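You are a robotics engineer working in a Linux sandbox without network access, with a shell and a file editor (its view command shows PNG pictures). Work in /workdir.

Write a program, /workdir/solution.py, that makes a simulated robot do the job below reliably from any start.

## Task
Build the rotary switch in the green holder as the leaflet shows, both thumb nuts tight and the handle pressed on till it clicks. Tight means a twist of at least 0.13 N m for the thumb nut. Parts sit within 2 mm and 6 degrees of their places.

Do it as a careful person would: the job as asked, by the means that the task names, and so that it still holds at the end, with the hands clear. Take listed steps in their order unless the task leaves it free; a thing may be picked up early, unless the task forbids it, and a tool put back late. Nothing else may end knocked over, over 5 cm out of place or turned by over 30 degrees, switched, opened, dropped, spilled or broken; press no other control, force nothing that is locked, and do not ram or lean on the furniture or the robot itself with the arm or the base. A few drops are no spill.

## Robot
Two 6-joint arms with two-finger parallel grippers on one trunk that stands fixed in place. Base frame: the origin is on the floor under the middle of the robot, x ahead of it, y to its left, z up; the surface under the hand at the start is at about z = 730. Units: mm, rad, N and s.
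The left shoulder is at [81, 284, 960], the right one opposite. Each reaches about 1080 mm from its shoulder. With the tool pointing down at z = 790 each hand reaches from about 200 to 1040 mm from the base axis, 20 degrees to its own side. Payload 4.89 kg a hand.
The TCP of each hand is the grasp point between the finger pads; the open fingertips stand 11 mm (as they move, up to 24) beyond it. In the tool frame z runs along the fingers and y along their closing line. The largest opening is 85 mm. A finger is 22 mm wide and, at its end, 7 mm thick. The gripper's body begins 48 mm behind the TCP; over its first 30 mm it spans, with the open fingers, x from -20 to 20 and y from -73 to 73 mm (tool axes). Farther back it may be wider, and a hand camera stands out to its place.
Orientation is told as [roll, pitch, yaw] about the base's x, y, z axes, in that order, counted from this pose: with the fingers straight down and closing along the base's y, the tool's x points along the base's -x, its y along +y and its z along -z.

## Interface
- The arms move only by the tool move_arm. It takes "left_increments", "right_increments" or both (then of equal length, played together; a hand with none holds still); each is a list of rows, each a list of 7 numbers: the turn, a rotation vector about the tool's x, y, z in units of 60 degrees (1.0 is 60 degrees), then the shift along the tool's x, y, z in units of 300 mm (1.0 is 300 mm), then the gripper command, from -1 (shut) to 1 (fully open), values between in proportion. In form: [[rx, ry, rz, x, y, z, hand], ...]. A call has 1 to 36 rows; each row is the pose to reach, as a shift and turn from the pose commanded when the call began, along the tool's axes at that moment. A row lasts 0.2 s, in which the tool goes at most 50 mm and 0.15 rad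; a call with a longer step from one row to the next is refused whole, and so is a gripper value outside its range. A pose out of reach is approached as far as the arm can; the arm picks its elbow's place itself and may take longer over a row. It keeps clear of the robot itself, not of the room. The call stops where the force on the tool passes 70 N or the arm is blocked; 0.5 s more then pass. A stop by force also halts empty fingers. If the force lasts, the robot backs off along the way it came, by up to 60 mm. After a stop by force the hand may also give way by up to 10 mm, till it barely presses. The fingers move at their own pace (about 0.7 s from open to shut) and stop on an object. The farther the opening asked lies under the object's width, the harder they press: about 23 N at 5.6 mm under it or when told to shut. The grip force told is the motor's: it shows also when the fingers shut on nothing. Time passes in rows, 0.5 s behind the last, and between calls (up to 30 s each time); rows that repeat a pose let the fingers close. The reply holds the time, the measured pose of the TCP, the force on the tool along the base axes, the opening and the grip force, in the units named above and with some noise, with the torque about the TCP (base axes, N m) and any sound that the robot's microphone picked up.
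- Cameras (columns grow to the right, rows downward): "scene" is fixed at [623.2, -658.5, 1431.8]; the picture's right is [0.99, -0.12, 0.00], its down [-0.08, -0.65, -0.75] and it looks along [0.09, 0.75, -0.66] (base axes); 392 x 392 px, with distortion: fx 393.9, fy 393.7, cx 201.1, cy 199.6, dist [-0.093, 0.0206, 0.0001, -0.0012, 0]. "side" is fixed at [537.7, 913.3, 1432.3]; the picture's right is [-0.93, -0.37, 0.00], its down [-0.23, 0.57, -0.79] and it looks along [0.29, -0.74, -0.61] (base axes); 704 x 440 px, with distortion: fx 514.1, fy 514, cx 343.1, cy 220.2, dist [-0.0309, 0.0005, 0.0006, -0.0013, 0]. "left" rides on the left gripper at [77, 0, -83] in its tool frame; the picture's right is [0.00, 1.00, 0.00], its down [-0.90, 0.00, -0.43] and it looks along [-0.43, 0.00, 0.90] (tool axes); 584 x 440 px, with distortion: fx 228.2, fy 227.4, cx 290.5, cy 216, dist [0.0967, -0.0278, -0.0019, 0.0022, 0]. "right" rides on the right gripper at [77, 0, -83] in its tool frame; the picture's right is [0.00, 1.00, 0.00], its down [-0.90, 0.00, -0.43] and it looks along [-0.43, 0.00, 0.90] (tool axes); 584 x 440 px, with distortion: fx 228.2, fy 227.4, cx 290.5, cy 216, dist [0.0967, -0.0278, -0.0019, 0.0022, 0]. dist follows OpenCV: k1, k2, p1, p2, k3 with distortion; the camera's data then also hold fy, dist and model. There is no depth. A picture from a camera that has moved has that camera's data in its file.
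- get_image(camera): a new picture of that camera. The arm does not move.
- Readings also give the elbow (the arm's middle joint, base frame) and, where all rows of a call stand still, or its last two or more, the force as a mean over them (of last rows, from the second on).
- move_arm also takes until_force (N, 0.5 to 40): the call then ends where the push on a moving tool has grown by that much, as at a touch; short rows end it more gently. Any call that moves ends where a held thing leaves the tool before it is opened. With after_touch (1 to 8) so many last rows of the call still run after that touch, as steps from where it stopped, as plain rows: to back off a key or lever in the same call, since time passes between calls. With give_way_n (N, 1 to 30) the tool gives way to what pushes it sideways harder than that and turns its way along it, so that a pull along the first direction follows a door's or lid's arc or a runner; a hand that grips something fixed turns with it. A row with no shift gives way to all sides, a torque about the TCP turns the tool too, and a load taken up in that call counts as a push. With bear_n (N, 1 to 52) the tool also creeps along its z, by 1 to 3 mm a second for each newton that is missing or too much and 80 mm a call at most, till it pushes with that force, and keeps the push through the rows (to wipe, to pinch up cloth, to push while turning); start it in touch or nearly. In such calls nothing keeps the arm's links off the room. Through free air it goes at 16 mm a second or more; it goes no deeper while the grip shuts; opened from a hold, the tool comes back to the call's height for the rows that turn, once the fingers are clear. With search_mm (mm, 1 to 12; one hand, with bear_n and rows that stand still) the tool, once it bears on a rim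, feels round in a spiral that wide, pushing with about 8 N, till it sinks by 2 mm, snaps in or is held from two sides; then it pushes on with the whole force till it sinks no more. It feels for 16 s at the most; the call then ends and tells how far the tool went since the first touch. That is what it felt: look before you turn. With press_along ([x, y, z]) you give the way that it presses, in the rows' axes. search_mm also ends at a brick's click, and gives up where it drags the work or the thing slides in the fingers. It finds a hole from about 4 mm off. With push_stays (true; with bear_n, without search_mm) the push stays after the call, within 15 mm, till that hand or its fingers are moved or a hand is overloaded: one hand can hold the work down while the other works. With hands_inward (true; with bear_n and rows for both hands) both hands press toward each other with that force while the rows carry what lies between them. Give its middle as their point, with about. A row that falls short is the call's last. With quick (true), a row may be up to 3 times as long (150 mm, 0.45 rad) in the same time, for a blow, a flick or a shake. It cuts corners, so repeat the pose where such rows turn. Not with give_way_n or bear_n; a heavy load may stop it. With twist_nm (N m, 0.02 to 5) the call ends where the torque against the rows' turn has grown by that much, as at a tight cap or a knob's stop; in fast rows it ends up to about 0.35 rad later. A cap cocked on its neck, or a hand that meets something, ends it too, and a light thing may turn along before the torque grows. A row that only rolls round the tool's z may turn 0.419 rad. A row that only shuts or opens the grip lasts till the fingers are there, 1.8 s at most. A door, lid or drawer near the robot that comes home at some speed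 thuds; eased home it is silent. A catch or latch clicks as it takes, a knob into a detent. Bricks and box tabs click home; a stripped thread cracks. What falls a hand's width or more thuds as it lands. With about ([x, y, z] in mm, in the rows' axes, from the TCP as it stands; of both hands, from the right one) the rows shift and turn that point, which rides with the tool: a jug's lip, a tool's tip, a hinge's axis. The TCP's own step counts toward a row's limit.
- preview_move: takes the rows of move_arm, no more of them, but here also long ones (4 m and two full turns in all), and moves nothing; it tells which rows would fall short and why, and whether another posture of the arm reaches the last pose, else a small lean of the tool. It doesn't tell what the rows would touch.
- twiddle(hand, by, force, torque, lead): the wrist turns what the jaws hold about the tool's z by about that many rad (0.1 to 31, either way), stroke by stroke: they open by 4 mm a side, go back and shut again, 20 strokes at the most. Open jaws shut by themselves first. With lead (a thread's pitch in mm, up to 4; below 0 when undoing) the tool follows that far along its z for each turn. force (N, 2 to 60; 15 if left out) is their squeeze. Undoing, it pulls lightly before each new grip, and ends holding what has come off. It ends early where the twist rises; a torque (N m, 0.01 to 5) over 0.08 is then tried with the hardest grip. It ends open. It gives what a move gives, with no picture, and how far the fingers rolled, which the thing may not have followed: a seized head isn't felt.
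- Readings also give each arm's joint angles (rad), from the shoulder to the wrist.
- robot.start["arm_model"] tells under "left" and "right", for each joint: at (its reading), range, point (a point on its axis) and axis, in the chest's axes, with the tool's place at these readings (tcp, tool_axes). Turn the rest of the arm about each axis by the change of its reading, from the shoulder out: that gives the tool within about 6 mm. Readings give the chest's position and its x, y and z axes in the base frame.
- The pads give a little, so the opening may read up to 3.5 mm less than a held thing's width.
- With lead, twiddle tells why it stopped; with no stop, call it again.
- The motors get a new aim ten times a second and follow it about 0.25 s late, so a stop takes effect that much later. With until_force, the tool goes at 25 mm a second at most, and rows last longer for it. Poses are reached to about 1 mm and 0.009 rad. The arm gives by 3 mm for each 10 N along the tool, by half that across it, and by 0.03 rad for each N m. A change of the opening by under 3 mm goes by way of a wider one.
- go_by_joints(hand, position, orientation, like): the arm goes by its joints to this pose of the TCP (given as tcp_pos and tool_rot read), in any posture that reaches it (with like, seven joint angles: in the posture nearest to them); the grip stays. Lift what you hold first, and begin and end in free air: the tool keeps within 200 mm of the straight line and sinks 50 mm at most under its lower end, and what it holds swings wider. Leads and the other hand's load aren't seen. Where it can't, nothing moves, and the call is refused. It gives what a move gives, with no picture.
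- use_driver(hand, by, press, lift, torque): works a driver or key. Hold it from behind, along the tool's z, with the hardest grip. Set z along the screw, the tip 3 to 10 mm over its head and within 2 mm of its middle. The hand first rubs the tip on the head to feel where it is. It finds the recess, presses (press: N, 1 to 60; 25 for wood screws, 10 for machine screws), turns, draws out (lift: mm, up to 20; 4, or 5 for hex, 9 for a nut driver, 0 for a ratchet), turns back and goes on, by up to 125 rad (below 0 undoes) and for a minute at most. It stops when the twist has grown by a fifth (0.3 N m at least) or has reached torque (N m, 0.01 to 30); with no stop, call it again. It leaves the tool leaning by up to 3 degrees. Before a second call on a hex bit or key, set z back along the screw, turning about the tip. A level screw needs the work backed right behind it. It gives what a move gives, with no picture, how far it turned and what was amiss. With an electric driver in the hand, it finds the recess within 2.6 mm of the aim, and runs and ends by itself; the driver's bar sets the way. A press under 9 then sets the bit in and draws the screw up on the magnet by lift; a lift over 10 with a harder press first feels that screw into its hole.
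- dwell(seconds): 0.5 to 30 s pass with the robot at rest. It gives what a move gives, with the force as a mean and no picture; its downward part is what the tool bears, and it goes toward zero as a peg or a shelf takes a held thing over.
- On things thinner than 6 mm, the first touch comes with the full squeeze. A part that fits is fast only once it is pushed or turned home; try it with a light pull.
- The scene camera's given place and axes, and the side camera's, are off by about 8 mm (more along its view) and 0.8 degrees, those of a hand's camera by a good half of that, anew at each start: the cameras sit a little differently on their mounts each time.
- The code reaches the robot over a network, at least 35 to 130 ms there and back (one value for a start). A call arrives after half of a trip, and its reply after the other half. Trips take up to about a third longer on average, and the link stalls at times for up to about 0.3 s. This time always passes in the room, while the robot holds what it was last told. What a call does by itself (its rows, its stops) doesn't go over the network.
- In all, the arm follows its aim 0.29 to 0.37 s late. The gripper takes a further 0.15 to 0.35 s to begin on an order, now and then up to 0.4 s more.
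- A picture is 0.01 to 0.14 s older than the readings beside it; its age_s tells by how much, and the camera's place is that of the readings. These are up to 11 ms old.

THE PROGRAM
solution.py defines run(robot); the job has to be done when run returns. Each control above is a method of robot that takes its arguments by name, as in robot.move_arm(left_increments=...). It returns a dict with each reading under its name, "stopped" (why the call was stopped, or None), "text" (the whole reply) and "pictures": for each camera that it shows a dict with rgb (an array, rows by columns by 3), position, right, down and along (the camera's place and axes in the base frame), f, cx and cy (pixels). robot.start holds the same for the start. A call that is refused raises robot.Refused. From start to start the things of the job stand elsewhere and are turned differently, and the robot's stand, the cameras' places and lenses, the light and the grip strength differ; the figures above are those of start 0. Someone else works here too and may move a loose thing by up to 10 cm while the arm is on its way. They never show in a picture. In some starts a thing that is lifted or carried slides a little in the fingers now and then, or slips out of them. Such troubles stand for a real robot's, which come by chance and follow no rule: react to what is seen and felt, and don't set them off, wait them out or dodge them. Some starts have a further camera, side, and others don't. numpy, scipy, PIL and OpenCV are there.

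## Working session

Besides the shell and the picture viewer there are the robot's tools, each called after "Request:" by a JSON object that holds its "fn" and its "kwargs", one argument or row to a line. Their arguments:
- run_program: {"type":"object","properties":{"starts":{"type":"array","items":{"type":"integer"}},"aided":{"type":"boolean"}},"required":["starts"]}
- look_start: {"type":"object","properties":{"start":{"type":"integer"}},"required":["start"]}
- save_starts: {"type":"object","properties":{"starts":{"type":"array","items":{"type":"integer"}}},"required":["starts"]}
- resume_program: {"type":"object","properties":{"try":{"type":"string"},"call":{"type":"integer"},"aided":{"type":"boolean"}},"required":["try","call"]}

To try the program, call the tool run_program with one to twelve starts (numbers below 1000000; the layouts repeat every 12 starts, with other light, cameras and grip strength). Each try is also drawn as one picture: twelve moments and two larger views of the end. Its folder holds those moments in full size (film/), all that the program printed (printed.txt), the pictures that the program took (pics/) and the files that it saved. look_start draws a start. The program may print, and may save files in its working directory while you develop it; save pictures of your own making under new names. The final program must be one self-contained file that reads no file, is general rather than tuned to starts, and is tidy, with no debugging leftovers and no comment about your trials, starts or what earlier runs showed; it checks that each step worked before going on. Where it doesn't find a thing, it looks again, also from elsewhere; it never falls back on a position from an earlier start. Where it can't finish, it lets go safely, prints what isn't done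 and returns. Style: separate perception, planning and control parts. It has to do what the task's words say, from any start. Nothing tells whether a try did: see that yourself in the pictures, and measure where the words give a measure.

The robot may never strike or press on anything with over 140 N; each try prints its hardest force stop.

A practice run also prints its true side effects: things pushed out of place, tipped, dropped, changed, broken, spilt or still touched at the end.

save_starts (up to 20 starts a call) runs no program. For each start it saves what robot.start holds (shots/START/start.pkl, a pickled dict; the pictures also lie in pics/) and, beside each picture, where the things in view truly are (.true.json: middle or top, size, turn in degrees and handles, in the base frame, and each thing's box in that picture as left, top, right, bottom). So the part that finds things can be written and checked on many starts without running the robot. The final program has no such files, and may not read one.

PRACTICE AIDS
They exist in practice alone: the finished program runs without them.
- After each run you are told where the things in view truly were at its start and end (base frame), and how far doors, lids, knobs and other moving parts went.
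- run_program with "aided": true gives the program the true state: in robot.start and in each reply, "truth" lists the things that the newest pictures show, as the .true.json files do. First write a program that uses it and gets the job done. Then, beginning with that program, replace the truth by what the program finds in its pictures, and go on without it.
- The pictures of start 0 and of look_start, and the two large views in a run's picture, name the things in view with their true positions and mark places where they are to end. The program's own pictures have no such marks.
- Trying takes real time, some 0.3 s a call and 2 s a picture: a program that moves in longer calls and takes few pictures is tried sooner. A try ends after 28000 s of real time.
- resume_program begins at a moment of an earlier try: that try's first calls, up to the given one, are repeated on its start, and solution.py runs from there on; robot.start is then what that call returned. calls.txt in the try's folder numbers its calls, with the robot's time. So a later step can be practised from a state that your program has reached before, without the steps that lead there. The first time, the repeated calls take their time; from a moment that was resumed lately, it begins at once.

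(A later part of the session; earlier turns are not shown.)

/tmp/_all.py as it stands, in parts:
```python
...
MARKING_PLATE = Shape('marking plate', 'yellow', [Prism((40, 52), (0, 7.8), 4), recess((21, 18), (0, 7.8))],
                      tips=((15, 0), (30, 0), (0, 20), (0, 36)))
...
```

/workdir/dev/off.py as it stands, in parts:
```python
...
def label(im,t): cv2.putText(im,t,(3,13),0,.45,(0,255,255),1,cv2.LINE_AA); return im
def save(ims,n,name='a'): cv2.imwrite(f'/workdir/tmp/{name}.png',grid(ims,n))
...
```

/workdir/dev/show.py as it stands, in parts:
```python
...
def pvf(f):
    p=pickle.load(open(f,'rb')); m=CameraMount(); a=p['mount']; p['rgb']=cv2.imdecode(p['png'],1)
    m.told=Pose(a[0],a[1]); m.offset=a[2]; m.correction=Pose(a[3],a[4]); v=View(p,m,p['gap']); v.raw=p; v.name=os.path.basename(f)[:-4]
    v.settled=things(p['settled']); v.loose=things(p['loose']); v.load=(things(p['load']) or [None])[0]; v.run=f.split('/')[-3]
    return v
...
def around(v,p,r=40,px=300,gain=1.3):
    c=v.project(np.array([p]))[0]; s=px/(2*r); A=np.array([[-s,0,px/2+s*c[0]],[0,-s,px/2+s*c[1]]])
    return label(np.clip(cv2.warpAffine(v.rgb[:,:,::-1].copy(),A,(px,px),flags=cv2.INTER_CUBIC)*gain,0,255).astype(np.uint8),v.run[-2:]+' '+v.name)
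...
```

```bash
cd /workdir/src; cat d_perception.py
```

```text
# ======================================================================================
# Perception
# ======================================================================================

class CameraMount:
    """What is learnt about one hand camera."""

    def __init__(self, side=None):
        self.side = side
        self.told = CAMERA_IN_TOOL      # where the pictures' data put it on the tool
        self.offset = np.zeros(3)       # by how much those data differ from the arm's readings
        self.correction = Pose()        # from its told place to its real one

    def match_readings(self, views, tools):
        """Ties the pictures' camera data to the tool poses that were read with them."""
        axes = Rotation.from_matrix([tool.R.T @ view.told.R for view, tool in zip(views, tools)]).mean()
        rows = np.concatenate([np.c_[np.eye(3), tool.R] for tool in tools])
        spans = np.concatenate([view.told.p - tool.p for view, tool in zip(views, tools)])
        solution = np.linalg.solve(rows.T @ rows + np.diag([0.02, 0.02, 5, 0, 0, 0]), rows.T @ spans)
        self.offset, self.told = solution[:3], Pose(solution[3:], axes.as_matrix())


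class View:
    """One picture with its camera. A hand camera's view also knows the hand, which hides part of it."""

    def __init__(self, picture, mount=None, gap=None):
        self.rgb = picture['rgb'].astype(np.float32)
        self.focal = np.array([picture['f'], picture.get('fy', picture['f'])])
        self.centre = np.array([picture['cx'], picture['cy']])
        self.distortion = np.array(picture.get('dist', np.zeros(5)), float)
        axes = Rotation.from_matrix(np.array([picture[k] for k in ('right', 'down', 'along')], float).T)
        self.told = Pose(picture['position'], axes.as_matrix())
        self.mount, self.gap = mount or CameraMount(), gap
        self.limit = np.array(self.rgb.shape[1::-1]) - 1
        self.earlier = None             # a view that was taken from the same place before

    @property
    def camera(self):
        return self.told.shifted(-self.mount.offset) @ self.mount.correction

    @property
    def tool(self):
        return self.told.shifted(-self.mount.offset) @ self.mount.told.inverse()

    def project(self, points):
        """Pixels of the points; far outside the picture for those out of view."""
        local = self.camera.local(points)
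        depth = np.maximum(local[..., 2], 1e-3)
        x, y = local[..., 0] / depth, local[..., 1] / depth
        k1, k2, p1, p2, _ = self.distortion
        r2 = x * x + y * y
        gain = 1 + r2 * (k1 + r2 * k2)
        pixels = np.stack([x * gain + 2 * p1 * x * y + p2 * (r2 + 2 * x * x),
                           y * gain + 2 * p2 * x * y + p1 * (r2 + 2 * y * y)], -1) * self.focal + self.centre
        pixels[r2 > 2.6] = -1000
        return pixels

    def slopes(self, points):
        """Pixels of the points, and how they move (2 by 3) with each point."""
        pixels = self.project(points[:, None] + np.r_[np.zeros((1, 3)), np.eye(3) * 0.1])
        return pixels[:, 0], (pixels[:, 1:] - pixels[:, :1]).transpose(0, 2, 1) / 0.1

    def shows(self, points, border=3, cover=()):
        """Which points lie in the picture and are neither behind the hand nor behind the covering things."""
        pixels = self.project(points)
        shown = ((pixels >= border) & (pixels <= self.limit - border)).all(-1)
        for thing in cover:
            shown[shown] = ~thing.hides(points[shown], self.camera.p, 1.0)
        if self.gap is None:
            return shown
        eye = (self.mount.told @ self.mount.correction).p
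        rays = self.tool.local(points[shown]) - eye
        rays[np.abs(rays) < 1e-6] = 1e-6
        boxes = hand_boxes(self.gap)[:FINGER_BOXES] + np.array([[-1.0], [1.0]]) * 0.8
        hidden = np.zeros(len(rays), bool)
        for mirror in SIDES:
            flip = np.array([1, mirror, 1])
            for box in boxes:
                ends = (box[:, None] - eye * flip) / (rays * flip)
                hidden |= ends.min(0).max(1) < np.minimum(ends.max(0).min(1), 1.0)
        shown[shown] = ~hidden
        return shown

    def sample(self, pixels, interpolation=cv2.INTER_LINEAR):
        pixels = pixels.astype(np.float32)
        return cv2.remap(self.rgb, pixels[..., 0], pixels[..., 1], interpolation, borderMode=cv2.BORDER_REPLICATE)

    def colours_at(self, points):
        return self.sample(self.project(points)[None])[0] if len(points) else np.zeros((0, 3))

    def change_at(self, points):
        """How much the colours at a grid of points stand out from those in the earlier view."""
        if not self.earlier:
            return np.ones(points.shape[:-1])
        now, then = (log_colour(view.sample(view.project(points))) for view in (self, self.earlier))
        return contrast(now - then - np.median(log_colour(self.rgb) - log_colour(self.earlier.rgb), (0, 1)))

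    def from_above(self, middle, size, step):
        """The level square round middle, redrawn as seen from above: colours, points and where it is seen."""
        offsets = np.arange(-size / 2, size / 2, step)
        points = middle + np.stack([*np.meshgrid(offsets, offsets), np.zeros((len(offsets),) * 2)], -1)
        coarse = self.shows(points[::4, ::4]).astype(np.uint8)
        seen = np.kron(coarse, np.ones((4, 4), np.uint8))[:len(offsets), :len(offsets)]
        return self.sample(self.project(points)), points, cv2.erode(seen, np.ones((5, 5))) > 0

    def cells(self, pixels, slopes, shifts):
        """Rows and columns to which each of the shifts takes each of the pixels."""
        moved = pixels[:, :, None].astype(np.float32) + slopes.astype(np.float32) @ shifts.T.astype(np.float32)
        return tuple(np.clip(moved[:, i] + 0.5, 0, self.limit[i]).astype(np.int32) for i in (1, 0))

    @cached_property
    def directions(self):
        return edge_directions(self.rgb)

    @cached_property
    def brassiness(self):
        return np.clip((np.log(self.rgb + 4) @ (0.5, 0.5, -1) - 0.25) / 0.12, 0, 1)


def log_colour(rgb):
    return np.log(rgb + 25)


def edge_directions(rgb):
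    """Per pixel, twice the angle of the colour gradient as a complex number, near 1 in size on clear edges."""
    smooth = cv2.GaussianBlur(log_colour(rgb), (0, 0), 0.7)
    gradient = (cv2.Scharr(smooth, -1, 1, 0) + 1j * cv2.Scharr(smooth, -1, 0, 1)) / 32
    energy = (np.abs(gradient) ** 2).sum(2)
    floor = 0.03 ** 2 + 4 * np.median(energy) + 0.5 * cv2.GaussianBlur(energy, (0, 0), 2.0)
    return ((gradient ** 2).sum(2) / (energy + floor)).astype(np.complex64)


def picture_edges(view, shape, pose, cover=()):
    """The shape's edges that the view shows: points, pixels, their slopes, unit normals and trust."""
    points, tangents, trust = shape.edges(pose.local(view.camera.p), pose.R[2])
    points, tangents = pose.apply(points), tangents @ pose.R.T
    whole, keep = trust.sum(), view.shows(points, cover=cover)
    pixels, slopes = view.slopes(points[keep])
    tangents = np.einsum('nij,nj->ni', slopes, tangents[keep])
    trust = trust[keep] / whole * np.clip(norm(tangents) / norm(slopes[:, 0]), 0, 1)
    return points[keep], pixels, slopes, unit(tangents)[:, ::-1] * (1, -1), trust


def strip_credit(view, pose, cover, shifts):
    """A bridge is a plain block but for the brass strip on its top: how far the colours bear out each shift."""
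    normals = np.repeat(np.r_[np.eye(3), -np.eye(3)], 3, 0)
    lengthwise = np.tile(np.outer((-2.2, 0, 2.2), (1, 0, 0)), (6, 1)) * (normals[:, :1] == 0)
    points = pose.apply(BRIDGE.middle + UP * 0.4 + normals * BRIDGE.size / 2 + lengthwise)
    facing = (unit(view.camera.p - points) * (normals @ pose.R.T)).sum(1) > 0.28
    keep = facing & view.shows(points, cover=cover)
    brass = view.brassiness[view.cells(*view.slopes(points[keep]), shifts)]
    return np.where(normals[keep, 2:] > 0, 0.2 * brass - 0.04, -0.15 * brass).sum(0) / 3


def agreement(views, shape, pose, cover=(), shifts=np.zeros((1, 3))):
    """How well the pictures' edges run along the shape's, for each shift of it: 0 to nearly 1."""
    total, weight = 0.0, 0.0
    for view in views:
        _, pixels, slopes, normals, trust = picture_edges(view, shape, pose, cover)
        wanted = (normals[:, 0] - 1j * normals[:, 1]) ** 2 * trust
        total = total + (wanted.astype(np.complex64) @ view.directions[view.cells(pixels, slopes, shifts)]).real
        weight += trust.sum()
        if shape is BRIDGE:
            total = total + trust.sum() * strip_credit(view, pose, cover, shifts)
    return total / max(weight, 0.45 * min(len(views), 2))


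def score_in(views, shape, pose, cover=()):
    return float(agreement(views, shape, pose, cover)[0])


def search(views, shape, guess, reach, turn_by=np.pi, cover=(), heights=(0,)):
    """Tries all shifts and level turns round the guess. Returns the best pose and its agreement."""
    pivot = guess.apply(shape.anchor)
    step = max(0.6, 1.1 * min(norm(pivot - view.camera.p) / view.focal[0] for view in views))
    offsets = np.arange(-np.ceil(reach / step), np.ceil(reach / step) + 1) * step
    shifts = np.array(list(product(offsets, offsets, heights)))
    if abs(guess.R[2, 2]) > 0.999:
        turn_by = min(turn_by, shape.symmetry / 2)
    count = int(np.ceil(turn_by * norm((guess.apply(shape.skin) - pivot)[:, :2]).max() / step / 2.2))
    best, best_score = guess, -1.0
    for angle in np.arange(-count, count + 1) * turn_by / max(count, 1):
        pose = guess.spun(angle, pivot)
        scores = agreement(views, shape, pose, cover, shifts)
        if scores.max() > best_score:
            best, best_score = pose.shifted(shifts[scores.argmax()]), scores.max()
    return best, best_score


def measure_edges(view, shape, pose, reach, cover=()):
    """Looks across each edge for its true place. Returns points, px per mm of each, misses in px, weights."""
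    points, pixels, slopes, normals, trust = picture_edges(view, shape, pose, cover)
    if not len(points):
        return points, points, trust, trust
    across = np.arange(-reach - 1, reach + 1.01, 0.5)
    line = pixels[:, None] + across[:, None] * normals[:, None]
    along = (normals[:, ::-1] * (1, -1))[:, None]
    profile = sum(view.sample(line + k * along, cv2.INTER_CUBIC) for k in (-0.8, 0, 0.8)) / 3
    step, across = norm(profile[:, 2:] - profile[:, :-2]), across[2:-2]
    peak = (step[:, 1:-1] >= step[:, 2:]) & (step[:, 1:-1] > step[:, :-2])
    index = (step[:, 1:-1] * peak * np.exp(-(across / reach) ** 2)).argmax(1)
    rows = np.arange(len(points))
    before, at, after = (step[rows, index + k] for k in range(3))
    miss = across[index] + 0.25 * np.clip((before - after) / np.minimum(before - 2 * at + after, -1e-6), -1, 1)
    contrast = np.clip(at / (5 + 0.08 * profile.mean((1, 2))), 0, 1) * peak[rows, index]
    return points, np.einsum('ni,nij->nj', normals, slopes), miss, trust * contrast ** 2


def robust_step(jacobian, miss, weight, spread, so_far, scale):
    """The change of the unknowns that explains the misses best, outliers set aside, given their spreads."""
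    change = np.zeros(len(spread))
    stiffness = np.diag(np.asarray(spread, float) ** -2)
    for _ in range(5):
        pull = jacobian.T * (400 * weight / (1 + ((miss - jacobian @ change) / scale) ** 2))
        change = np.linalg.solve(pull @ jacobian + stiffness, pull @ miss - stiffness @ so_far)
    return change


def pose_jacobian(points, gains, pose):
    """How the misses change as the points shift and turn with the pose, along its own axes."""
    return np.c_[gains @ pose.R, np.cross(points - pose.p, gains) @ pose.R]


def nudged(pose, change):
    return pose @ Pose(change[:3], turn(change[3:]))


FIXED = 1e-5
ON_LEVEL = (5, 5, FIXED, FIXED, FIXED, 0.3)
ANY_WAY = (5, 5, 5, 0.2, 0.2, 0.3)


def refine(views, shape, pose, spread=ON_LEVEL, cover=(), reaches=(2.5, 2, 1.5, 1.5)):
    """Fits the shape's edges to the views; the spreads are along and about the base's axes."""
    total = np.zeros(6)
    for reach in reaches:
        points, gains, miss, weight = map(np.concatenate, zip(*(measure_edges(v, shape, pose, reach, cover)
                                                                for v in views)))
        middle = Pose(pose.apply(shape.middle))
        change = robust_step(pose_jacobian(points, gains, middle), miss, weight, spread, total, reach * 0.3)
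        pose, total = nudged(middle, change) @ middle.inverse() @ pose, total + change
    return Thing(shape, pose, score_in(views, shape, pose, cover))


def adjust_mount(views, pose, measure, scales):
    """Fits the camera's mount and the pose of one fixed thing together to what measure finds in the views."""
    mount = views[0].mount
    spread = (20, 20, FIXED, FIXED, FIXED, 0.3, 8, 8, 8, 0.015, 0.015, 0.015)
    total = np.r_[np.zeros(6), mount.correction.p, turn_vector(mount.correction.R)]
    for scale in scales:
        rows = []
        for view in views:
            points, gains, miss, weight = measure(view, pose, scale)
            rows.append((np.c_[pose_jacobian(points, gains, pose), -pose_jacobian(points, gains, view.camera)],
                         miss, weight))
        change = robust_step(*map(np.concatenate, zip(*rows)), spread, total, scale * 0.3)
        pose, mount.correction = nudged(pose, change[:6]), nudged(mount.correction, change[6:])
        total += change
    return pose


def calibrate(views, shape, pose):
    """Finds the mount of the views' camera from one fixed thing seen from all round.

    Returns the thing's pose and its agreement in each view.
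    """
    sightings = {}

    def against_sighting(view, where, _):
        local, wanted, normals, trust = sightings[view]
        pixels, slopes = view.slopes(where.apply(local))
        gains = np.einsum('ni,nij->nj', normals, slopes)
        return where.apply(local), gains, ((wanted - pixels) * normals).sum(1), trust

    for reach, heights in ((26, (-14, -7, 0, 7, 14)), (6, (-3, 0, 3))):
        for view in views:
            found = [search([view], shape, pose.raised(height), reach, 0.03) for height in heights]
            seen = refine([view], shape, max(found, key=lambda f: f[1])[0], (5, 5, 5, 0.01, 0.01, 0.1))
            points, pixels, _, normals, trust = picture_edges(view, shape, seen.pose)
            sightings[view] = seen.pose.local(points), pixels, normals, trust * max(seen.score, 0.0) ** 2
        pose = adjust_mount(views, pose, against_sighting, (40, 10, 3))
    pose = adjust_mount(views, pose, lambda view, where, reach: measure_edges(view, shape, where, reach),
                        (2.5, 2, 1.5, 1.5))
    return pose, [score_in([view], shape, pose) for view in views]


COLOUR_BOUNDS = {       # least and most of (log red/green, log green/blue, green)
    'red': ((0.25, -0.4, 0), (3.0, 0.5, 255)),
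    'yellow': ((-0.15, 0.4, 50), (0.55, 3.0, 255)),
    'brass': ((-0.15, 0.25, 10), (0.7, 3.0, 255)),
    'blue': ((-2.0, -1.5, 20), (-0.08, -0.17, 255)),
    'green': ((-1.0, -0.1, 20), (0.03, 0.6, 255)),
< truncated lines 294-308 >
....apply(thing.shape.face if thing.pose.tilt < 0.5 else thing.shape.girdle)
    colours = np.concatenate([view.colours_at(points[view.shows(points, cover=cover)]) for view in views])
    return len(colours) > 0.2 * len(points) and bool(is_colour(np.median(colours, 0), thing.shape.colour))


def contrast(difference):
    """How much a difference of log colours stands out; shade counts less than hue."""
    light = difference.mean(-1, keepdims=True)
    return np.minimum(np.hypot(light[..., 0], 2 * norm(difference - light)), 0.5)


def peaks(values, radius, least, count):
    """Row and column of the highest local maxima."""
    rows, columns = np.nonzero((values >= cv2.dilate(values, np.ones((2 * radius + 1,) * 2))) & (values > least))
    return [(rows[i], columns[i]) for i in np.argsort(-values[rows, columns])[:count]]


def outline_spots(view, shape, middle, size, count):
    """Rough poses within a square at which the outline of the shape's top may lie."""
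    top, step = shape.prisms[0], shape.radius / 22
    colours, points, seen = view.from_above(np.array([*middle[:2], TABLE + top.span[1]]), size, step)
    directions = edge_directions(colours) * seen
    rims = [p.outline(step) for p in shape.prisms if abs(p.span[1] - top.span[1]) < 0.1]
    outline, normals = (np.concatenate(parts) @ (1, 1j) for parts in zip(*rims))
    yaws, scores = np.arange(0, np.pi, np.pi / 32), []
    for spin in np.exp(1j * yaws):
        kernel, cells = np.zeros((47, 47), np.complex64), np.round(outline * spin / step) + 23 + 23j
        np.add.at(kernel, (cells.imag.astype(int), cells.real.astype(int)), (normals * spin) ** 2 / len(outline))
        scores.append(sum(cv2.filter2D(part(directions).copy(), -1, part(kernel).copy(),
                                       borderType=cv2.BORDER_CONSTANT) for part in (np.real, np.imag)))
    scores = np.array(scores)
    return [Pose.upright(*points[cell][:2], TABLE, yaws[scores[:, cell[0], cell[1]].argmax()])
            for cell in peaks(scores.max(0), 8, 0.17, count)]


def specks(view, middle, size, colour='any'):
    """Small things that stand out from the ground within a square: their places and the colours round them.

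    What an earlier view showed just so is left out.
    """
    colours, points, seen = view.from_above(np.array([*middle[:2], TABLE + 7]), size, 1.0)
    small = cv2.resize(colours, None, fx=1 / 3, fy=1 / 3, interpolation=cv2.INTER_AREA).astype(np.uint8)
    ground = cv2.resize(cv2.medianBlur(small, 17), colours.shape[1::-1]).astype(np.float32)
    odd = np.minimum(contrast(log_colour(colours) - log_colour(ground)), view.change_at(points))
    odd *= seen & is_colour(colours, colour)
    return [(points[r, c] - UP * 7, colours[max(r - 9, 0):r + 10, max(c - 9, 0):c + 10])
            for r, c in peaks(cv2.GaussianBlur(odd, (0, 0), 5), 7, 0.055, 60)]


def blemishes(views, thing, colour, known):
    """The places on a thing's top that differ most from the rest of it and from before, and have the colour."""
    points = thing.pose.apply(thing.shape.prisms[0].grid(2.5))
    odd, seen = np.zeros((2, len(points)))
    for view in views:
        shown = view.shows(points, cover=[other for other in known if other is not thing])
        if shown.sum() > 20:
            above = points[shown] + UP * 4
            rgb = view.colours_at(above)
            odd[shown] += is_colour(rgb, colour) * np.minimum(
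                contrast(log_colour(rgb) - log_colour(np.median(rgb, 0))), view.change_at(above[None])[0])
            seen[shown] += 1
    nearness = np.exp(-(norm(points[:, None, :2] - points[:, :2]) / 6) ** 2)
    odd = nearness @ odd / (nearness @ seen + 3)
    return spread_out([Pose(points[index]) for index in np.argsort(-odd) if odd[index] > 0.07], 14)[:4]


def spread_out(poses, distance):
    kept = []
    for pose in poses:
        if all(norm(pose.p - other.p) > distance for other in kept):
            kept.append(pose)
    return kept


def recognise(view, shape, guess, reach, turn_by=np.pi, cover=()):
    """The shape near the guess, or None if the view shows nothing of its form and colour there."""
    pose, score = search([view], shape, guess, reach, turn_by, cover)
    if score < 0.2:
        return None
    thing = refine([view], shape, pose, cover=cover)
    return thing if thing.score > 0.25 and has_its_colour([view], thing) else None


def best_of(things):
    return max(filter(None, things), key=lambda thing: thing.score, default=None)


def without_repeats(things):
    kept = []
    for thing in sorted(things, key=lambda t: -t.score):
        if not any(other.shape is thing.shape and distance_between(other.pose, thing.pose) < 5 for other in kept):
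            kept.append(thing)
    return kept


def nearest_views(views, point, known, count):
    views = [view for view in views if view.shows(point[None], 8, known)[0]]
    return sorted(views, key=lambda view: norm(view.camera.p - point))[:count]


def cross_check(views, thing, known=()):
    """The thing fitted to the nearest views that show it. It scores what the two best of them give."""
    views = nearest_views(views, thing.middle, known, 4)
    if len(views) < 2:
        return Thing(thing.shape, thing.pose, 0.1 + thing.score / 2)
    pose = refine(views, thing.shape, thing.pose, reaches=(2, 1.5)).pose
    return Thing(thing.shape, pose, float(np.mean(sorted(score_in([v], thing.shape, pose) for v in views)[-2:])))


def find_fixture(looks, shape, size, known=()):
    """The holder or the stand, or None. Looks are pairs of a view and the middle of the square to search in it."""
    found = [recognise(view, shape, guess, 10, 0.1) for view, middle in looks
             for guess in outline_spots(view, shape, middle, size, 5)
             if not any(thing.covers(guess.p) for thing in known)]
    best = best_of(cross_check([view for view, _ in looks], thing) for thing in without_repeats(filter(None, found)))
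    return best if best and best.score > 0.3 else None


def find_leaflet(views, holder):
    """The leaflet, which leans back somewhere behind the holder."""
    shifts = np.array([(x, y, 0) for x, y in product(np.arange(-15, 15, 1.5), repeat=2)])
    found = []
    for x, y in product(range(150, 241, 30), range(-150, 151, 30)):
        guess = Pose(holder.p + (x, y, 4.5), LEAFLET_AXES)
        scores = agreement(views, LEAFLET, guess, shifts=shifts)
        found.append(Thing(LEAFLET, guess.shifted(shifts[scores.argmax()]), scores.max()))
    return best_of(found)


def in_the_open(view, point, things, margin):
    """Whether a point on the table is neither under nor behind any of the things."""
    point = (point + UP * 5)[None]
    return not any((thing.covers(point, margin) | thing.hides(point, view.camera.p, margin))[0] for thing in things)


def find_parts(view, shapes, middle, size, known):
    """Sightings of the shapes, standing on the table within a square, clear of the known things.

    Also returns the places of all small things seen there, whatever they are.
    """
    found = []
    for pattern, kinds in ((REAR_PLATE, (DECK, FRONT_PLATE, REAR_PLATE)), (MARKING_PLATE, (MARKING_PLATE,))):
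        for guess in outline_spots(view, pattern, middle, size, 6):
            if in_the_open(view, guess.p, known, 0.0):
                found += filter(None, (recognise(view, shape, guess, 7, 0.1) for shape in kinds if shape in shapes))
    large = [*known, *(thing for thing in found if thing.score > 0.42)]
    places = [(place, colours) for place, colours in specks(view, middle, size) if in_the_open(view, place, large, 5)]
    for place, colours in places:
        for shape in shapes:
            if not shape.is_plate and is_colour(colours, shape.colour).mean() > 0.12:
                found += filter(None, [recognise(view, shape, Pose(place), 5 + shape.radius * 0.35)])
    return found, [place for place, _ in places]


def things_near(things, point, distance):
    return [thing for thing in things if norm((thing.pose.p - point)[:2]) < distance + thing.shape.radius]


def settle_fit(views, shape, pose, cover):
    """The part fitted to the views: in the pose's own attitude, unless it clearly leans."""
    on_table = abs(Thing(shape, pose).footing[2] - TABLE) < 0.1
    resting = refine(views, shape, pose, (5, 5, FIXED if on_table else 3, FIXED, FIXED, 0.3), cover)
    leaning = refine(views, shape, resting.pose, ANY_WAY, cover, (4, 3, 2.5, 2, 1.5, 1.5))
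    if leaning.score > resting.score + 0.07 and leaning.footing[2] > TABLE - 2:
        return Thing(shape, leaning.pose, leaning.score - 0.07)
    return resting


def weighed(thing, known):
    """A sighting with its score cut if it is overturned, and more if nothing near could hold it as it lies."""
    aslant = thing.shape.size.max() > 40 and np.abs(thing.pose.R[2]).max() < 0.995
    in_the_air = ((aslant or thing.footing[2] > TABLE + 1.5)
                  and all(norm(thing.skin[::3, None] - other.skin).min() > 7 for other in known))
    return Thing(thing.shape, thing.pose, thing.score - 0.12 * in_the_air - 0.02 * (thing.pose.tilt > 1))


def fit_fallen(views, shape, spot, reach, turn_by, known, tries):
    """The part in the attitude that explains the views best, resting near the spot; or None."""
    cover, found = things_near(known, spot.p, 60), []
    heights = np.arange(-7.5, 7.6, 2.5) if spot.p[2] > TABLE + 0.1 else (0,)
    for guess in shape.resting_poses(spot.p):
        for quarter in range(4 if abs(guess.R[2, 2]) < 0.999 else 2):
            found.append(search(views, shape, guess.spun(spot.yaw + quarter * QUARTER, spot.p), reach, turn_by,
                                cover, heights))
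    found.sort(key=lambda f: -f[1])
    things = [settle_fit(views, shape, pose, cover) for pose, score in found[:tries]
              if score > max(0.12, found[0][1] - 0.15)]
    return best_of(weighed(thing, cover) for thing in things if has_its_colour(views, thing, cover))


def fit_again(views, thing, known):
    """The ways in which closer views may show a part of whose place and attitude there is a rough idea."""
    shape, footing, cover = thing.shape, thing.footing, things_near(known, thing.middle, 60)
    turn_by = 0.2 if shape.size.max() > 40 else QUARTER / 2
    found = [fit_fallen(views, shape, Pose.upright(*footing[:2], level, thing.heading), 12, turn_by, known, 6)
             for level in [TABLE] + [footing[2]] * int(footing[2] > TABLE + 4)]
    itself = weighed(settle_fit(views, shape, thing.pose, cover), cover)
    return [*filter(None, found), *[itself] * has_its_colour(views, itself, cover)]


def find_in_place(views, shape, pose, rise, known):
    """The part where it belongs, or stuck up to rise above that."""
    cover = things_near(known, pose.p, 60)
    found = [search(views, shape, pose.raised(height), 2, 0.1, cover, (-2, 0, 2))
             for height in range(0, int(rise) + 3, 6)]
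    return settle_fit(views, shape, max(found, key=lambda f: f[1])[0], cover)


def landing_spot(lost, known):
    """Where a part would rest that had gone straight down from its last pose."""
    tops = [thing.pose.p[2] + thing.shape.prisms[0].span[1] for thing in known
            if thing.shape.is_plate and thing.pose.tilt < 0.1 and thing.covers(lost.middle)]
    return Pose.upright(*lost.footing[:2], max([TABLE, *tops]), lost.heading)


def find_fallen(looks, lost, size, known):
    """Rough sightings of a part that may lie in any attitude, on the table or on one of the known things."""
    views, shape, spots, found = [view for view, _ in looks], lost.shape, [], []
    for view, middle in looks:
        if shape.is_plate:
            seen = outline_spots(view, shape, middle, size, 4)
        else:
            seen = [Pose(place) for place, _ in specks(view, middle, size, shape.colour)]
        spots += [spot for spot in seen if in_the_open(view, spot.p, known, -10 if shape.is_plate else 1)]
    for thing in known:
        if thing.shape.is_plate and thing.shape is not LEAFLET and not shape.is_plate:
            spots += blemishes(nearest_views(views, thing.middle, (), 4), thing, shape.colour,
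                               things_near(known, thing.pose.p, 60))
    for spot in [landing_spot(lost, known), *spread_out(spots, 9)]:
        near = nearest_views(views, spot.p + UP * 10, things_near(known, spot.p, 60), 3)
        if near:
            found.append(fit_fallen(near, shape, spot, 11, 0.12 if shape.is_plate else QUARTER / 2, known, 3))
    return without_repeats(filter(None, found))


def lies_inside(thing, others):
    """Whether a sighting takes up room that belongs to one of the others."""
    core = thing.middle + 0.6 * (thing.skin - thing.middle)
    return any(other.shape.solid(other.pose.local(core)).mean() > 0.25 for other in others)


def now_and_then(views, thing, cover):
    """How well the nearest views bear the thing out, and how well the earlier ones from the same places did."""
    views = nearest_views(views, thing.middle, (), 3)
    if not views:
        return 0.0, 0.0
    return tuple(max(score_in(group, thing.shape, thing.pose, cover), 0.0)
                 for group in (views, [view.earlier for view in views]))


def identify(view, part, shapes, cover):
    """What a close view shows at the part's place: the part, another of about its size, or None."""
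    rivals = [shape for shape in dict.fromkeys(shapes)
              if shape is not part.shape and shape is not SPINDLE and 0.7 < shape.radius / part.shape.radius < 1.4]
    itself = refine([view], part.shape, search([view], part.shape, part.pose, 4.5, 0.3, cover)[0], cover=cover)
    if not has_its_colour([view], itself):
        itself.score -= 0.2         # glare may wash a colour out, but it leaves the edges
    rival = best_of(recognise(view, shape, part.pose, 4, cover=cover) for shape in rivals)
    if rival and rival.score > max(0.35, itself.score + 0.05):
        return rival
    return itself if itself.score > 0.3 else None


def bridge_seat(view, seat, settled, load):
    """A bridge's seat moves with the deck, which has some play on the rods."""
    deck = next(thing for thing in settled[::-1] if thing.shape is DECK)
    cover = [Thing(load.shape, view.tool @ load.pose), *settled[settled.index(deck) + 1:],
             *(thing for thing in settled if thing.shape in (REAR_PLATE, SPINDLE))]
    seen = refine([view], DECK, deck.pose, (1, 1, FIXED, FIXED, FIXED, 0.02), cover)
    if seen.score < 0.3 or not close_to(seen.pose, deck.pose, 1.8, 0.04):
        return seat
    return seen.pose @ deck.pose.inverse() @ seat


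def show_seated(sightings, seat):
    """Whether the best of a part's sightings has it in the seat."""
    seen = best_of(sightings)
    return bool(seen and seen.score > 0.3 and seen.is_seated_in(seat))


def seated_pose(views, thing, settled):
    """The fitted part as the views show it."""
    return refine(views, thing.shape, thing.pose, (2, 2, 1, 0.03, 0.03, 0.05), settled, (3, 2, 1.5, 1.5))
```

```bash
cd /workdir/runs; grep -l "marking plate left" */printed.txt | tr '\n' ' '; echo; grep -h -E "EXAMINE (marking|red cam|yellow cam|blue cam).*TRUE" */log.txt | sed -E 's/ +/ /g' | awk '{print}' | cut -c1-200 | head -30; cd /workdir/dev; cat > t_mark.py <<'E'
from show import *
ims=[]
for f in sorted(glob.glob('/workdir/runs/*/v/*markingplate_look_at.pkl')):
    d=os.path.dirname(f)
    if len(glob.glob(d+'/*markingplate_examine.pkl'))==0: continue
    try: v=pvf(f)
    except Exception as e: print(f,e); continue
    t=[x for x in v.loose if x.shape is MARKING_PLATE]
    if not t: continue
    im=around(v,t[0].middle,r=60,px=190); ims.append(label(im,f.split('/')[-3][:3]+' '+f.split('/')[-3][9:]) if 0 else im); print(len(ims),f.split('/')[-3],v.name)
save(ims,8)
E
python t_mark.py
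```

```text
019_start43/printed.txt 022_start6002/printed.txt 022_start6008/printed.txt 026_start8006/printed.txt 026_start8007/printed.txt 028_start10012/printed.txt 030_start11006/printed.txt 030_start11009/printed.txt 030_start11010/printed.txt 
[234 669] EXAMINE red cam [789.9 4.9 775. ] yaw 91 tilt 0 sc 0.51 -> red cam [789.7 4.4 774.2] yaw 90 tilt 0 sc 0.48 TRUE d [0 1 0] tilt 0 cpu 132
[243 704] EXAMINE red cam [789.9 4.4 773.7] yaw 89 tilt 0 sc 0.48 -> red cam [789.9 4.4 774.3] yaw 89 tilt 0 sc 0.49 TRUE d [0 1 0] tilt 0 cpu 140
[206 596] EXAMINE red cam [1001.4 -29.5 735.4] yaw 117 tilt 0 sc 0.65 -> red cam [1001.6 -29.7 735.4] yaw 116 tilt 0 sc 0.66 TRUE d [0 0 0] tilt 180 cpu 104
[230 678] EXAMINE red cam [1001.5 -29.8 735.4] yaw -64 tilt 0 sc 0.65 -> red cam [1001.6 -29.8 735.4] yaw 116 tilt 0 sc 0.66 TRUE d [0 0 0] tilt 180 cpu 113
[254 760] EXAMINE red cam [1001.5 -29.6 735.4] yaw 117 tilt 0 sc 0.65 -> red cam [1001.7 -29.8 735.4] yaw -64 tilt 0 sc 0.68 TRUE d [0 0 0] tilt 180 cpu 121
[278 841] EXAMINE red cam [1001.5 -29.6 735.4] yaw 117 tilt 0 sc 0.66 -> red cam [1001.8 -29.7 735.4] yaw 116 tilt 0 sc 0.67 TRUE d [0 0 0] tilt 180 cpu 130
[302 923] EXAMINE red cam [1001.5 -29.6 735.4] yaw -63 tilt 0 sc 0.65 -> red cam [1001.7 -29.8 735.4] yaw 116 tilt 0 sc 0.67 TRUE d [0 0 0] tilt 180 cpu 140
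[326 1010] EXAMINE red cam [1001.6 -29.7 735.4] yaw 117 tilt 0 sc 0.67 -> red cam [1001.7 -29.9 735.4] yaw -64 tilt 0 sc 0.67 TRUE d [0 0 0] tilt 180 cpu 153
[350 1094] EXAMINE red cam [1001.6 -29.6 735.4] yaw 117 tilt 0 sc 0.64 -> red cam [1001.7 -29.8 735.4] yaw 117 tilt 0 sc 0.67 TRUE d [0 0 0] tilt 180 cpu 165
[374 1178] EXAMINE red cam [1001.5 -29.7 735.4] yaw 116 tilt 0 sc 0.66 -> red cam [1001.7 -29.8 735.4] yaw 117 tilt 0 sc 0.66 TRUE d [0 0 0] tilt 180 cpu 176
[398 1260] EXAMINE red cam [1001.5 -29.6 735.4] yaw 117 tilt 0 sc 0.65 -> red cam [1001.7 -29.9 735.4] yaw -64 tilt 0 sc 0.66 TRUE d [0 0 0] tilt 180 cpu 185
[422 1342] EXAMINE red cam [1001.4 -29.5 735.4] yaw 116 tilt 0 sc 0.66 -> red cam [1001.5 -29.9 735.4] yaw 117 tilt 0 sc 0.65 TRUE d [0 0 0] tilt 180 cpu 193
[446 1425] EXAMINE red cam [1001.7 -29.8 735.4] yaw -63 tilt 0 sc 0.65 -> red cam [1001.8 -29.8 735.4] yaw 116 tilt 0 sc 0.67 TRUE d [0 0 0] tilt 180 cpu 204
[470 1510] EXAMINE red cam [1001.7 -29.8 735.4] yaw -63 tilt 0 sc 0.66 -> red cam [1001.7 -29.9 735.4] yaw -64 tilt 0 sc 0.66 TRUE d [0 0 0] tilt 180 cpu 217
[494 1594] EXAMINE red cam [1001.5 -29.5 735.4] yaw 117 tilt 0 sc 0.65 -> red cam [1001.6 -29.9 735.4] yaw -64 tilt 0 sc 0.66 TRUE d [0 0 0] tilt 180 cpu 228
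[518 1676] EXAMINE red cam [1001.6 -29.7 735.4] yaw 117 tilt 0 sc 0.66 -> red cam [1001.7 -29.9 735.4] yaw -64 tilt 0 sc 0.66 TRUE d [0 0 0] tilt 180 cpu 236
[542 1758] EXAMINE red cam [1001.6 -29.8 735.4] yaw 117 tilt 0 sc 0.65 -> red cam [1001.7 -29.7 735.4] yaw 116 tilt 0 sc 0.67 TRUE d [0 0 0] tilt 180 cpu 245
[566 1840] EXAMINE red cam [1001.7 -29.7 735.4] yaw -63 tilt 0 sc 0.66 -> red cam [1001.7 -29.7 735.4] yaw 116 tilt 0 sc 0.68 TRUE d [0 0 0] tilt 180 cpu 254
[590 1922] EXAMINE red cam [1001.6 -29.8 735.4] yaw 117 tilt 0 sc 0.66 -> red cam [1001.7 -29.8 735.4] yaw -63 tilt 0 sc 0.67 TRUE d [0 0 0] tilt 180 cpu 264
[614 2004] EXAMINE red cam [1001.6 -29.8 735.4] yaw -64 tilt 0 sc 0.66 -> red cam [1001.6 -29.8 735.4] yaw 116 tilt 0 sc 0.66 TRUE d [0 0 0] tilt 180 cpu 273
[638 2088] EXAMINE red cam [1001.6 -29.6 735.4] yaw 116 tilt 0 sc 0.66 -> red cam [1001.8 -29.8 735.4] yaw -64 tilt 0 sc 0.67 TRUE d [0 0 0] tilt 180 cpu 284
[662 2172] EXAMINE red cam [1001.5 -29.7 735.4] yaw -63 tilt 0 sc 0.66 -> red cam [1001.6 -29.7 735.4] yaw 116 tilt 0 sc 0.66 TRUE d [0 0 0] tilt 180 cpu 296
[466 1336] EXAMINE blue cam [739.9 5.4 804.9] yaw 90 tilt 0 sc 0.57 -> blue cam [739.9 5.7 804.1] yaw 90 tilt 0 sc 0.52 TRUE d [0 0 0] tilt 0 cpu 297
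[785 2114] EXAMINE marking plate [623.9 248.9 733.9] yaw 152 tilt 0 sc 0.75 -> marking plate [624. 249. 733.9] yaw 152 tilt 0 sc 0.73 TRUE d [0 0 0] tilt 0 cpu 365
[211 596] EXAMINE red cam [654. -52.6 735.4] yaw 98 tilt 0 sc 0.65 -> red cam [654.2 -52.8 735.4] yaw 98 tilt 0 sc 0.67 TRUE d [0 0 0] tilt 0 cpu 118
[707 1972] EXAMINE blue cam [ 681.9 -300. 740. ] yaw 56 tilt 90 sc 0.53 -> blue cam [ 682.1 -300.2 740. ] yaw 56 tilt 90 sc 0.58 TRUE d [0 0 0] tilt 90 cpu 333
[727 2029] EXAMINE blue cam [ 769.8 -155. 735.4] yaw 90 tilt 0 sc 1.00 -> blue cam [ 770.9 -157.7 735.4] yaw 105 tilt 0 sc 0.65 TRUE d [0 0 0] tilt 180 cpu 338
[1060 2786] EXAMINE marking plate [719.1 -5.5 733.9] yaw 70 tilt 0 sc 0.74 -> marking plate [719.2 -5.6 733.9] yaw 70 tilt 0 sc 0.71 TRUE d [0 0 0] tilt 0 cpu 385
1 021_start5009 126_markingplate_look_at
2 021_start5009 136_markingplate_look_at
3 021_start5012 194_markingplate_look_at
4 021_start5012 204_markingplate_look_at
5 022_start6002 077_markingplate_look_at
6 022_start6002 087_markingplate_look_at
7 022_start6008 083_markingplate_look_at
8 022_start6008 093_markingplate_look_at
9 022_start6008 094_markingplate_look_at
10 026_start8006 086_markingplate_look_at
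11 026_start8006 096_markingplate_look_at
12 026_start8006 106_markingplate_look_at
13 026_start8006 107_markingplate_look_at
14 026_start8007 088_markingplate_look_at
15 026_start8007 098_markingplate_look_at
16 028_start10012 077_markingplate_look_at
17 028_start10012 087_markingplate_look_at
18 030_start11006 158_markingplate_look_at
19 030_start11006 168_markingplate_look_at
20 030_start11006 178_markingplate_look_at
21 030_start11006 188_markingplate_look_at
22 030_start11009 110_markingplate_look_at
23 030_start11009 120_markingplate_look_at
24 030_start11009 121_markingplate_look_at
25 030_start11010 181_markingplate_look_at
26 030_start11010 191_markingplate_look_at
```

View /workdir/tmp/a.png

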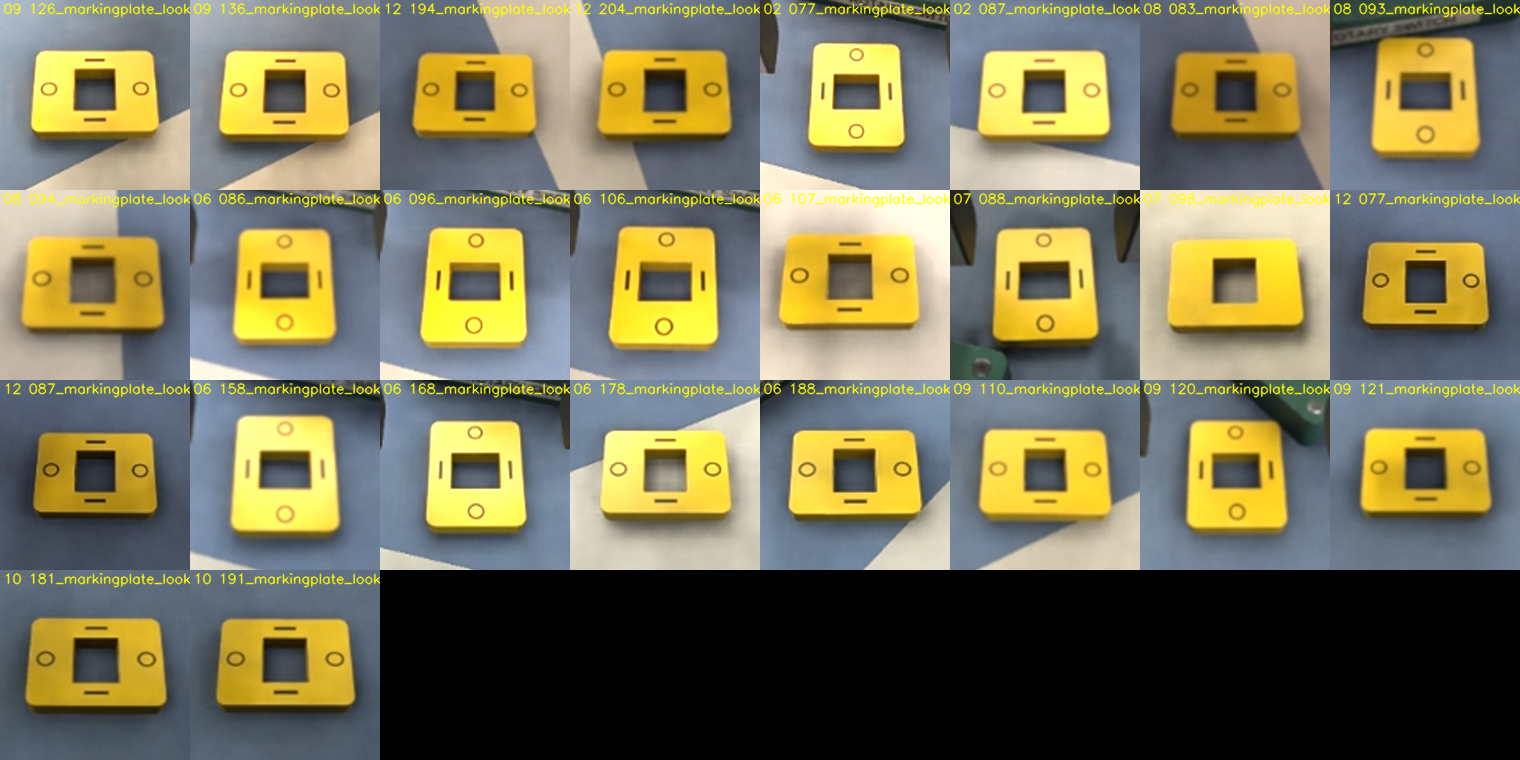

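```bash
cd /workdir/runs; grep -n -E "EXAMINE (red cam|blue cam).*TRUE.*tilt 180" */log.txt | cut -d: -f1 | uniq -c; grep -A6 -m1 -E "EXAMINE red cam.*TRUE.*tilt 180" */log.txt | grep -E "LOOK" | head; grep -B14 -m1 -E "EXAMINE red cam.*TRUE.*tilt 180" */log.txt | grep LOOK;  grep -B14 -A12 -m1 -E "EXAMINE blue cam.*TRUE.*tilt 180" */log.txt | grep LOOK; ls 026_start8007/v | tail -16; cat /workdir/src/e_bench.py
```

```text
     20 021_start3010/log.txt
      1 021_start5012/log.txt
021_start3010/log.txt-[196 564]      LOOK 047_redcam_view_again
021_start3010/log.txt-[198 569]      LOOK 048_redcam_view_again
021_start3010/log.txt-[200 581]      LOOK 049_redcam_examine
021_start3010/log.txt-[202 585]      LOOK 050_redcam_examine
021_start3010/log.txt-[204 590]      LOOK 051_redcam_examine
021_start3010/log.txt-[206 596]      LOOK 052_redcam_examine
021_start5012/log.txt-[721 2012]      LOOK 165_bluecam_examine
021_start5012/log.txt-[723 2018]      LOOK 166_bluecam_examine
021_start5012/log.txt-[725 2024]      LOOK 167_bluecam_examine
021_start5012/log.txt-[727 2029]      LOOK 168_bluecam_examine
021_start5012/log.txt-[730 2042]      LOOK 169_bluecam_look_at
086_thumbnut2_look_at.pkl
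087_thumbnut2_confirm.pkl
088_markingplate_look_at.pkl
089_markingplate_view_again.pkl
090_markingplate_view_again.pkl
091_markingplate_view_again.pkl
092_markingplate_view_again.pkl
093_markingplate_view_again.pkl
094_markingplate_examine.pkl
095_markingplate_examine.pkl
096_markingplate_examine.pkl
097_markingplate_examine.pkl
098_markingplate_look_at.pkl
099_markingplate_confirm.pkl
100_handle_look_at.pkl
101_handle_confirm.pkl


def overlap(a, b):
    """Whether two things could not both be where they were seen."""
    return bool(distance_between(a.pose, b.pose) < a.shape.radius + b.shape.radius + 2
                and (a.covers(b.skin, 1.0).any() or b.covers(a.skin, 1.0).any()))


class Bench:
    """What is known about the things on the table."""

    SIDE_LIMITS = (-580.0, 525.0)       # counted from the holder, the hands stay between these
    KIT_LIMITS = (-520.0, 430.0)        # the neighbouring workplaces' small things begin here
    NEIGHBOURS = np.array([[(-42, -1200, 0), (72, -590, 160)], [(48, -1200, 160), (68, -590, 330)],
                           [(150, 525, 0), (310, 950, 260)]])       # and these boxes hold their tall ones

    def __init__(self, holder, leaflet):
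        self.holder, self.leaflet = holder, leaflet
        self.stand = None
        self.loose = []
        self.fitted = []
        self.specks = []                # places of small things, known or not
        self.gone = []                  # parts as they lay when they were struck off the list
        self.misses = []                # things that the hand did not find where they were seen
        self.bumps = []                 # where the fingertips were when they met something unknown

    @property
    def settled(self):
        """The things that stay where they are."""
        return [thing for thing in (self.holder, self.stand, *self.fitted) if thing]

    @property
    def things(self):
        return [self.leaflet, *self.settled, *self.loose]

    def seat(self, step):
        return self.holder.pose @ step.seat

    def end(self, step):
        return self.holder.pose @ step.end

    def missing(self, shapes):
        """Those of the shapes of which fewer lie loose than are asked for."""
        return {shape for shape in shapes if sum(part.shape is shape for part in self.loose) < shapes.count(shape)}

    def take_stock(self, looks, size, shapes):
        """Lists the missing parts that stand as they were laid out.

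        Looks are pairs of a view and the middle of a square to search in it.
        """
        if not self.stand:
            self.stand = find_fixture(looks, STAND, size, self.things)
            self.loose += [Thing(SPINDLE, self.stand.pose @ SPINDLE_IN_STAND)] if self.stand else []
        views, known, sightings = [view for view, _ in looks], self.things, []
        for view, middle in looks:
            things, places = find_parts(view, self.missing(shapes) - {SPINDLE}, middle, size, known)
            sightings += filter(self.may_be_ours, things)
            self.specks += places
        checked = without_repeats(cross_check(views, thing, known) for thing in without_repeats(sightings))
        for thing in sorted(checked, key=self.credit, reverse=True):
            if (thing.shape in self.missing(shapes) and self.credit(thing) > 0.2
                    and not any(overlap(thing, other) for other in self.settled + self.loose)):
                self.loose.append(thing)

    def renew_stock(self, looks, size, shapes):
        """Lists the standing parts afresh, in case one was mistaken for another. Those that do not show are kept."""
        before = self.loose
        self.loose = [part for part in before if part.shape is SPINDLE or not part.is_upright]
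        self.take_stock(looks, size, shapes)
        for part in before:
            if part.shape in self.missing(shapes) and not any(overlap(part, other) for other in self.loose):
                self.loose.append(part)

    def may_be_ours(self, thing):
        side = thing.pose.p[1] - self.holder.pose.p[1]
        return thing.shape.is_plate or self.KIT_LIMITS[0] < side < self.KIT_LIMITS[1]

    def times_missed(self, thing):
        return sum(miss.shape is thing.shape and norm(miss.middle - thing.middle) < 5 for miss in self.misses)

    def credit(self, thing):
        """The thing's score, less something for each time that the hand has missed it there."""
        return thing.score - 0.12 * self.times_missed(thing)

    def novelty(self, thing, table_views, switch_views):
        """By how much views that were taken again bear a sighting out better than they did at first.

        The table's first views are older than the switch, so that on it only the switch's own count.
        Where those are blind, a sighting has to speak for itself.
        """
        if lies_inside(thing, self.things):
            return 0.0
        cover = things_near(self.things, thing.middle, 60)
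        (table, table_before), (switch, switch_before) = (now_and_then(views, thing, cover)
                                                          for views in (table_views, switch_views))
        if any(part.covers(thing.middle, 2.0) for part in self.fitted):
            return switch - switch_before if nearest_views(switch_views, thing.middle, cover, 1) else thing.score - 0.3
        if any(part.shape is thing.shape and norm(part.middle - thing.middle) < 12 for part in self.gone):
            return table
        gain = table - table_before
        return max(min(gain, switch - switch_before), gain / 2) if switch > 0.35 else gain

    def remove(self, part):
        self.loose.remove(part)
        self.gone.append(part)
        self.specks = [place for place in self.specks if not part.covers(place, 8.0)]

    def surroundings(self):
        """Points on the leaflet, on the cheeks that prop it, and on the bounds toward the neighbours."""
        board = self.leaflet.skin
        rim = board[np.abs(self.leaflet.pose.local(board)[:, 1]) > 209][::8]
        cheeks = np.concatenate([rim - UP * drop for drop in range(12, 260, 12)])
        bounds = [(x, y, z) for x in range(-100, 400, 20) for y in self.SIDE_LIMITS for z in range(40, 340, 20)]
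        return np.concatenate([board, cheeks[cheeks[:, 2] > TABLE], self.holder.pose.p + bounds])

    def obstacles(self, without=None):
        """Points on everything that the hand has to keep clear of."""
        things = [thing for thing in self.settled + self.loose if thing is not without]
        return np.concatenate([self.surroundings(), *self.bumps, *(thing.skin for thing in things)])
```

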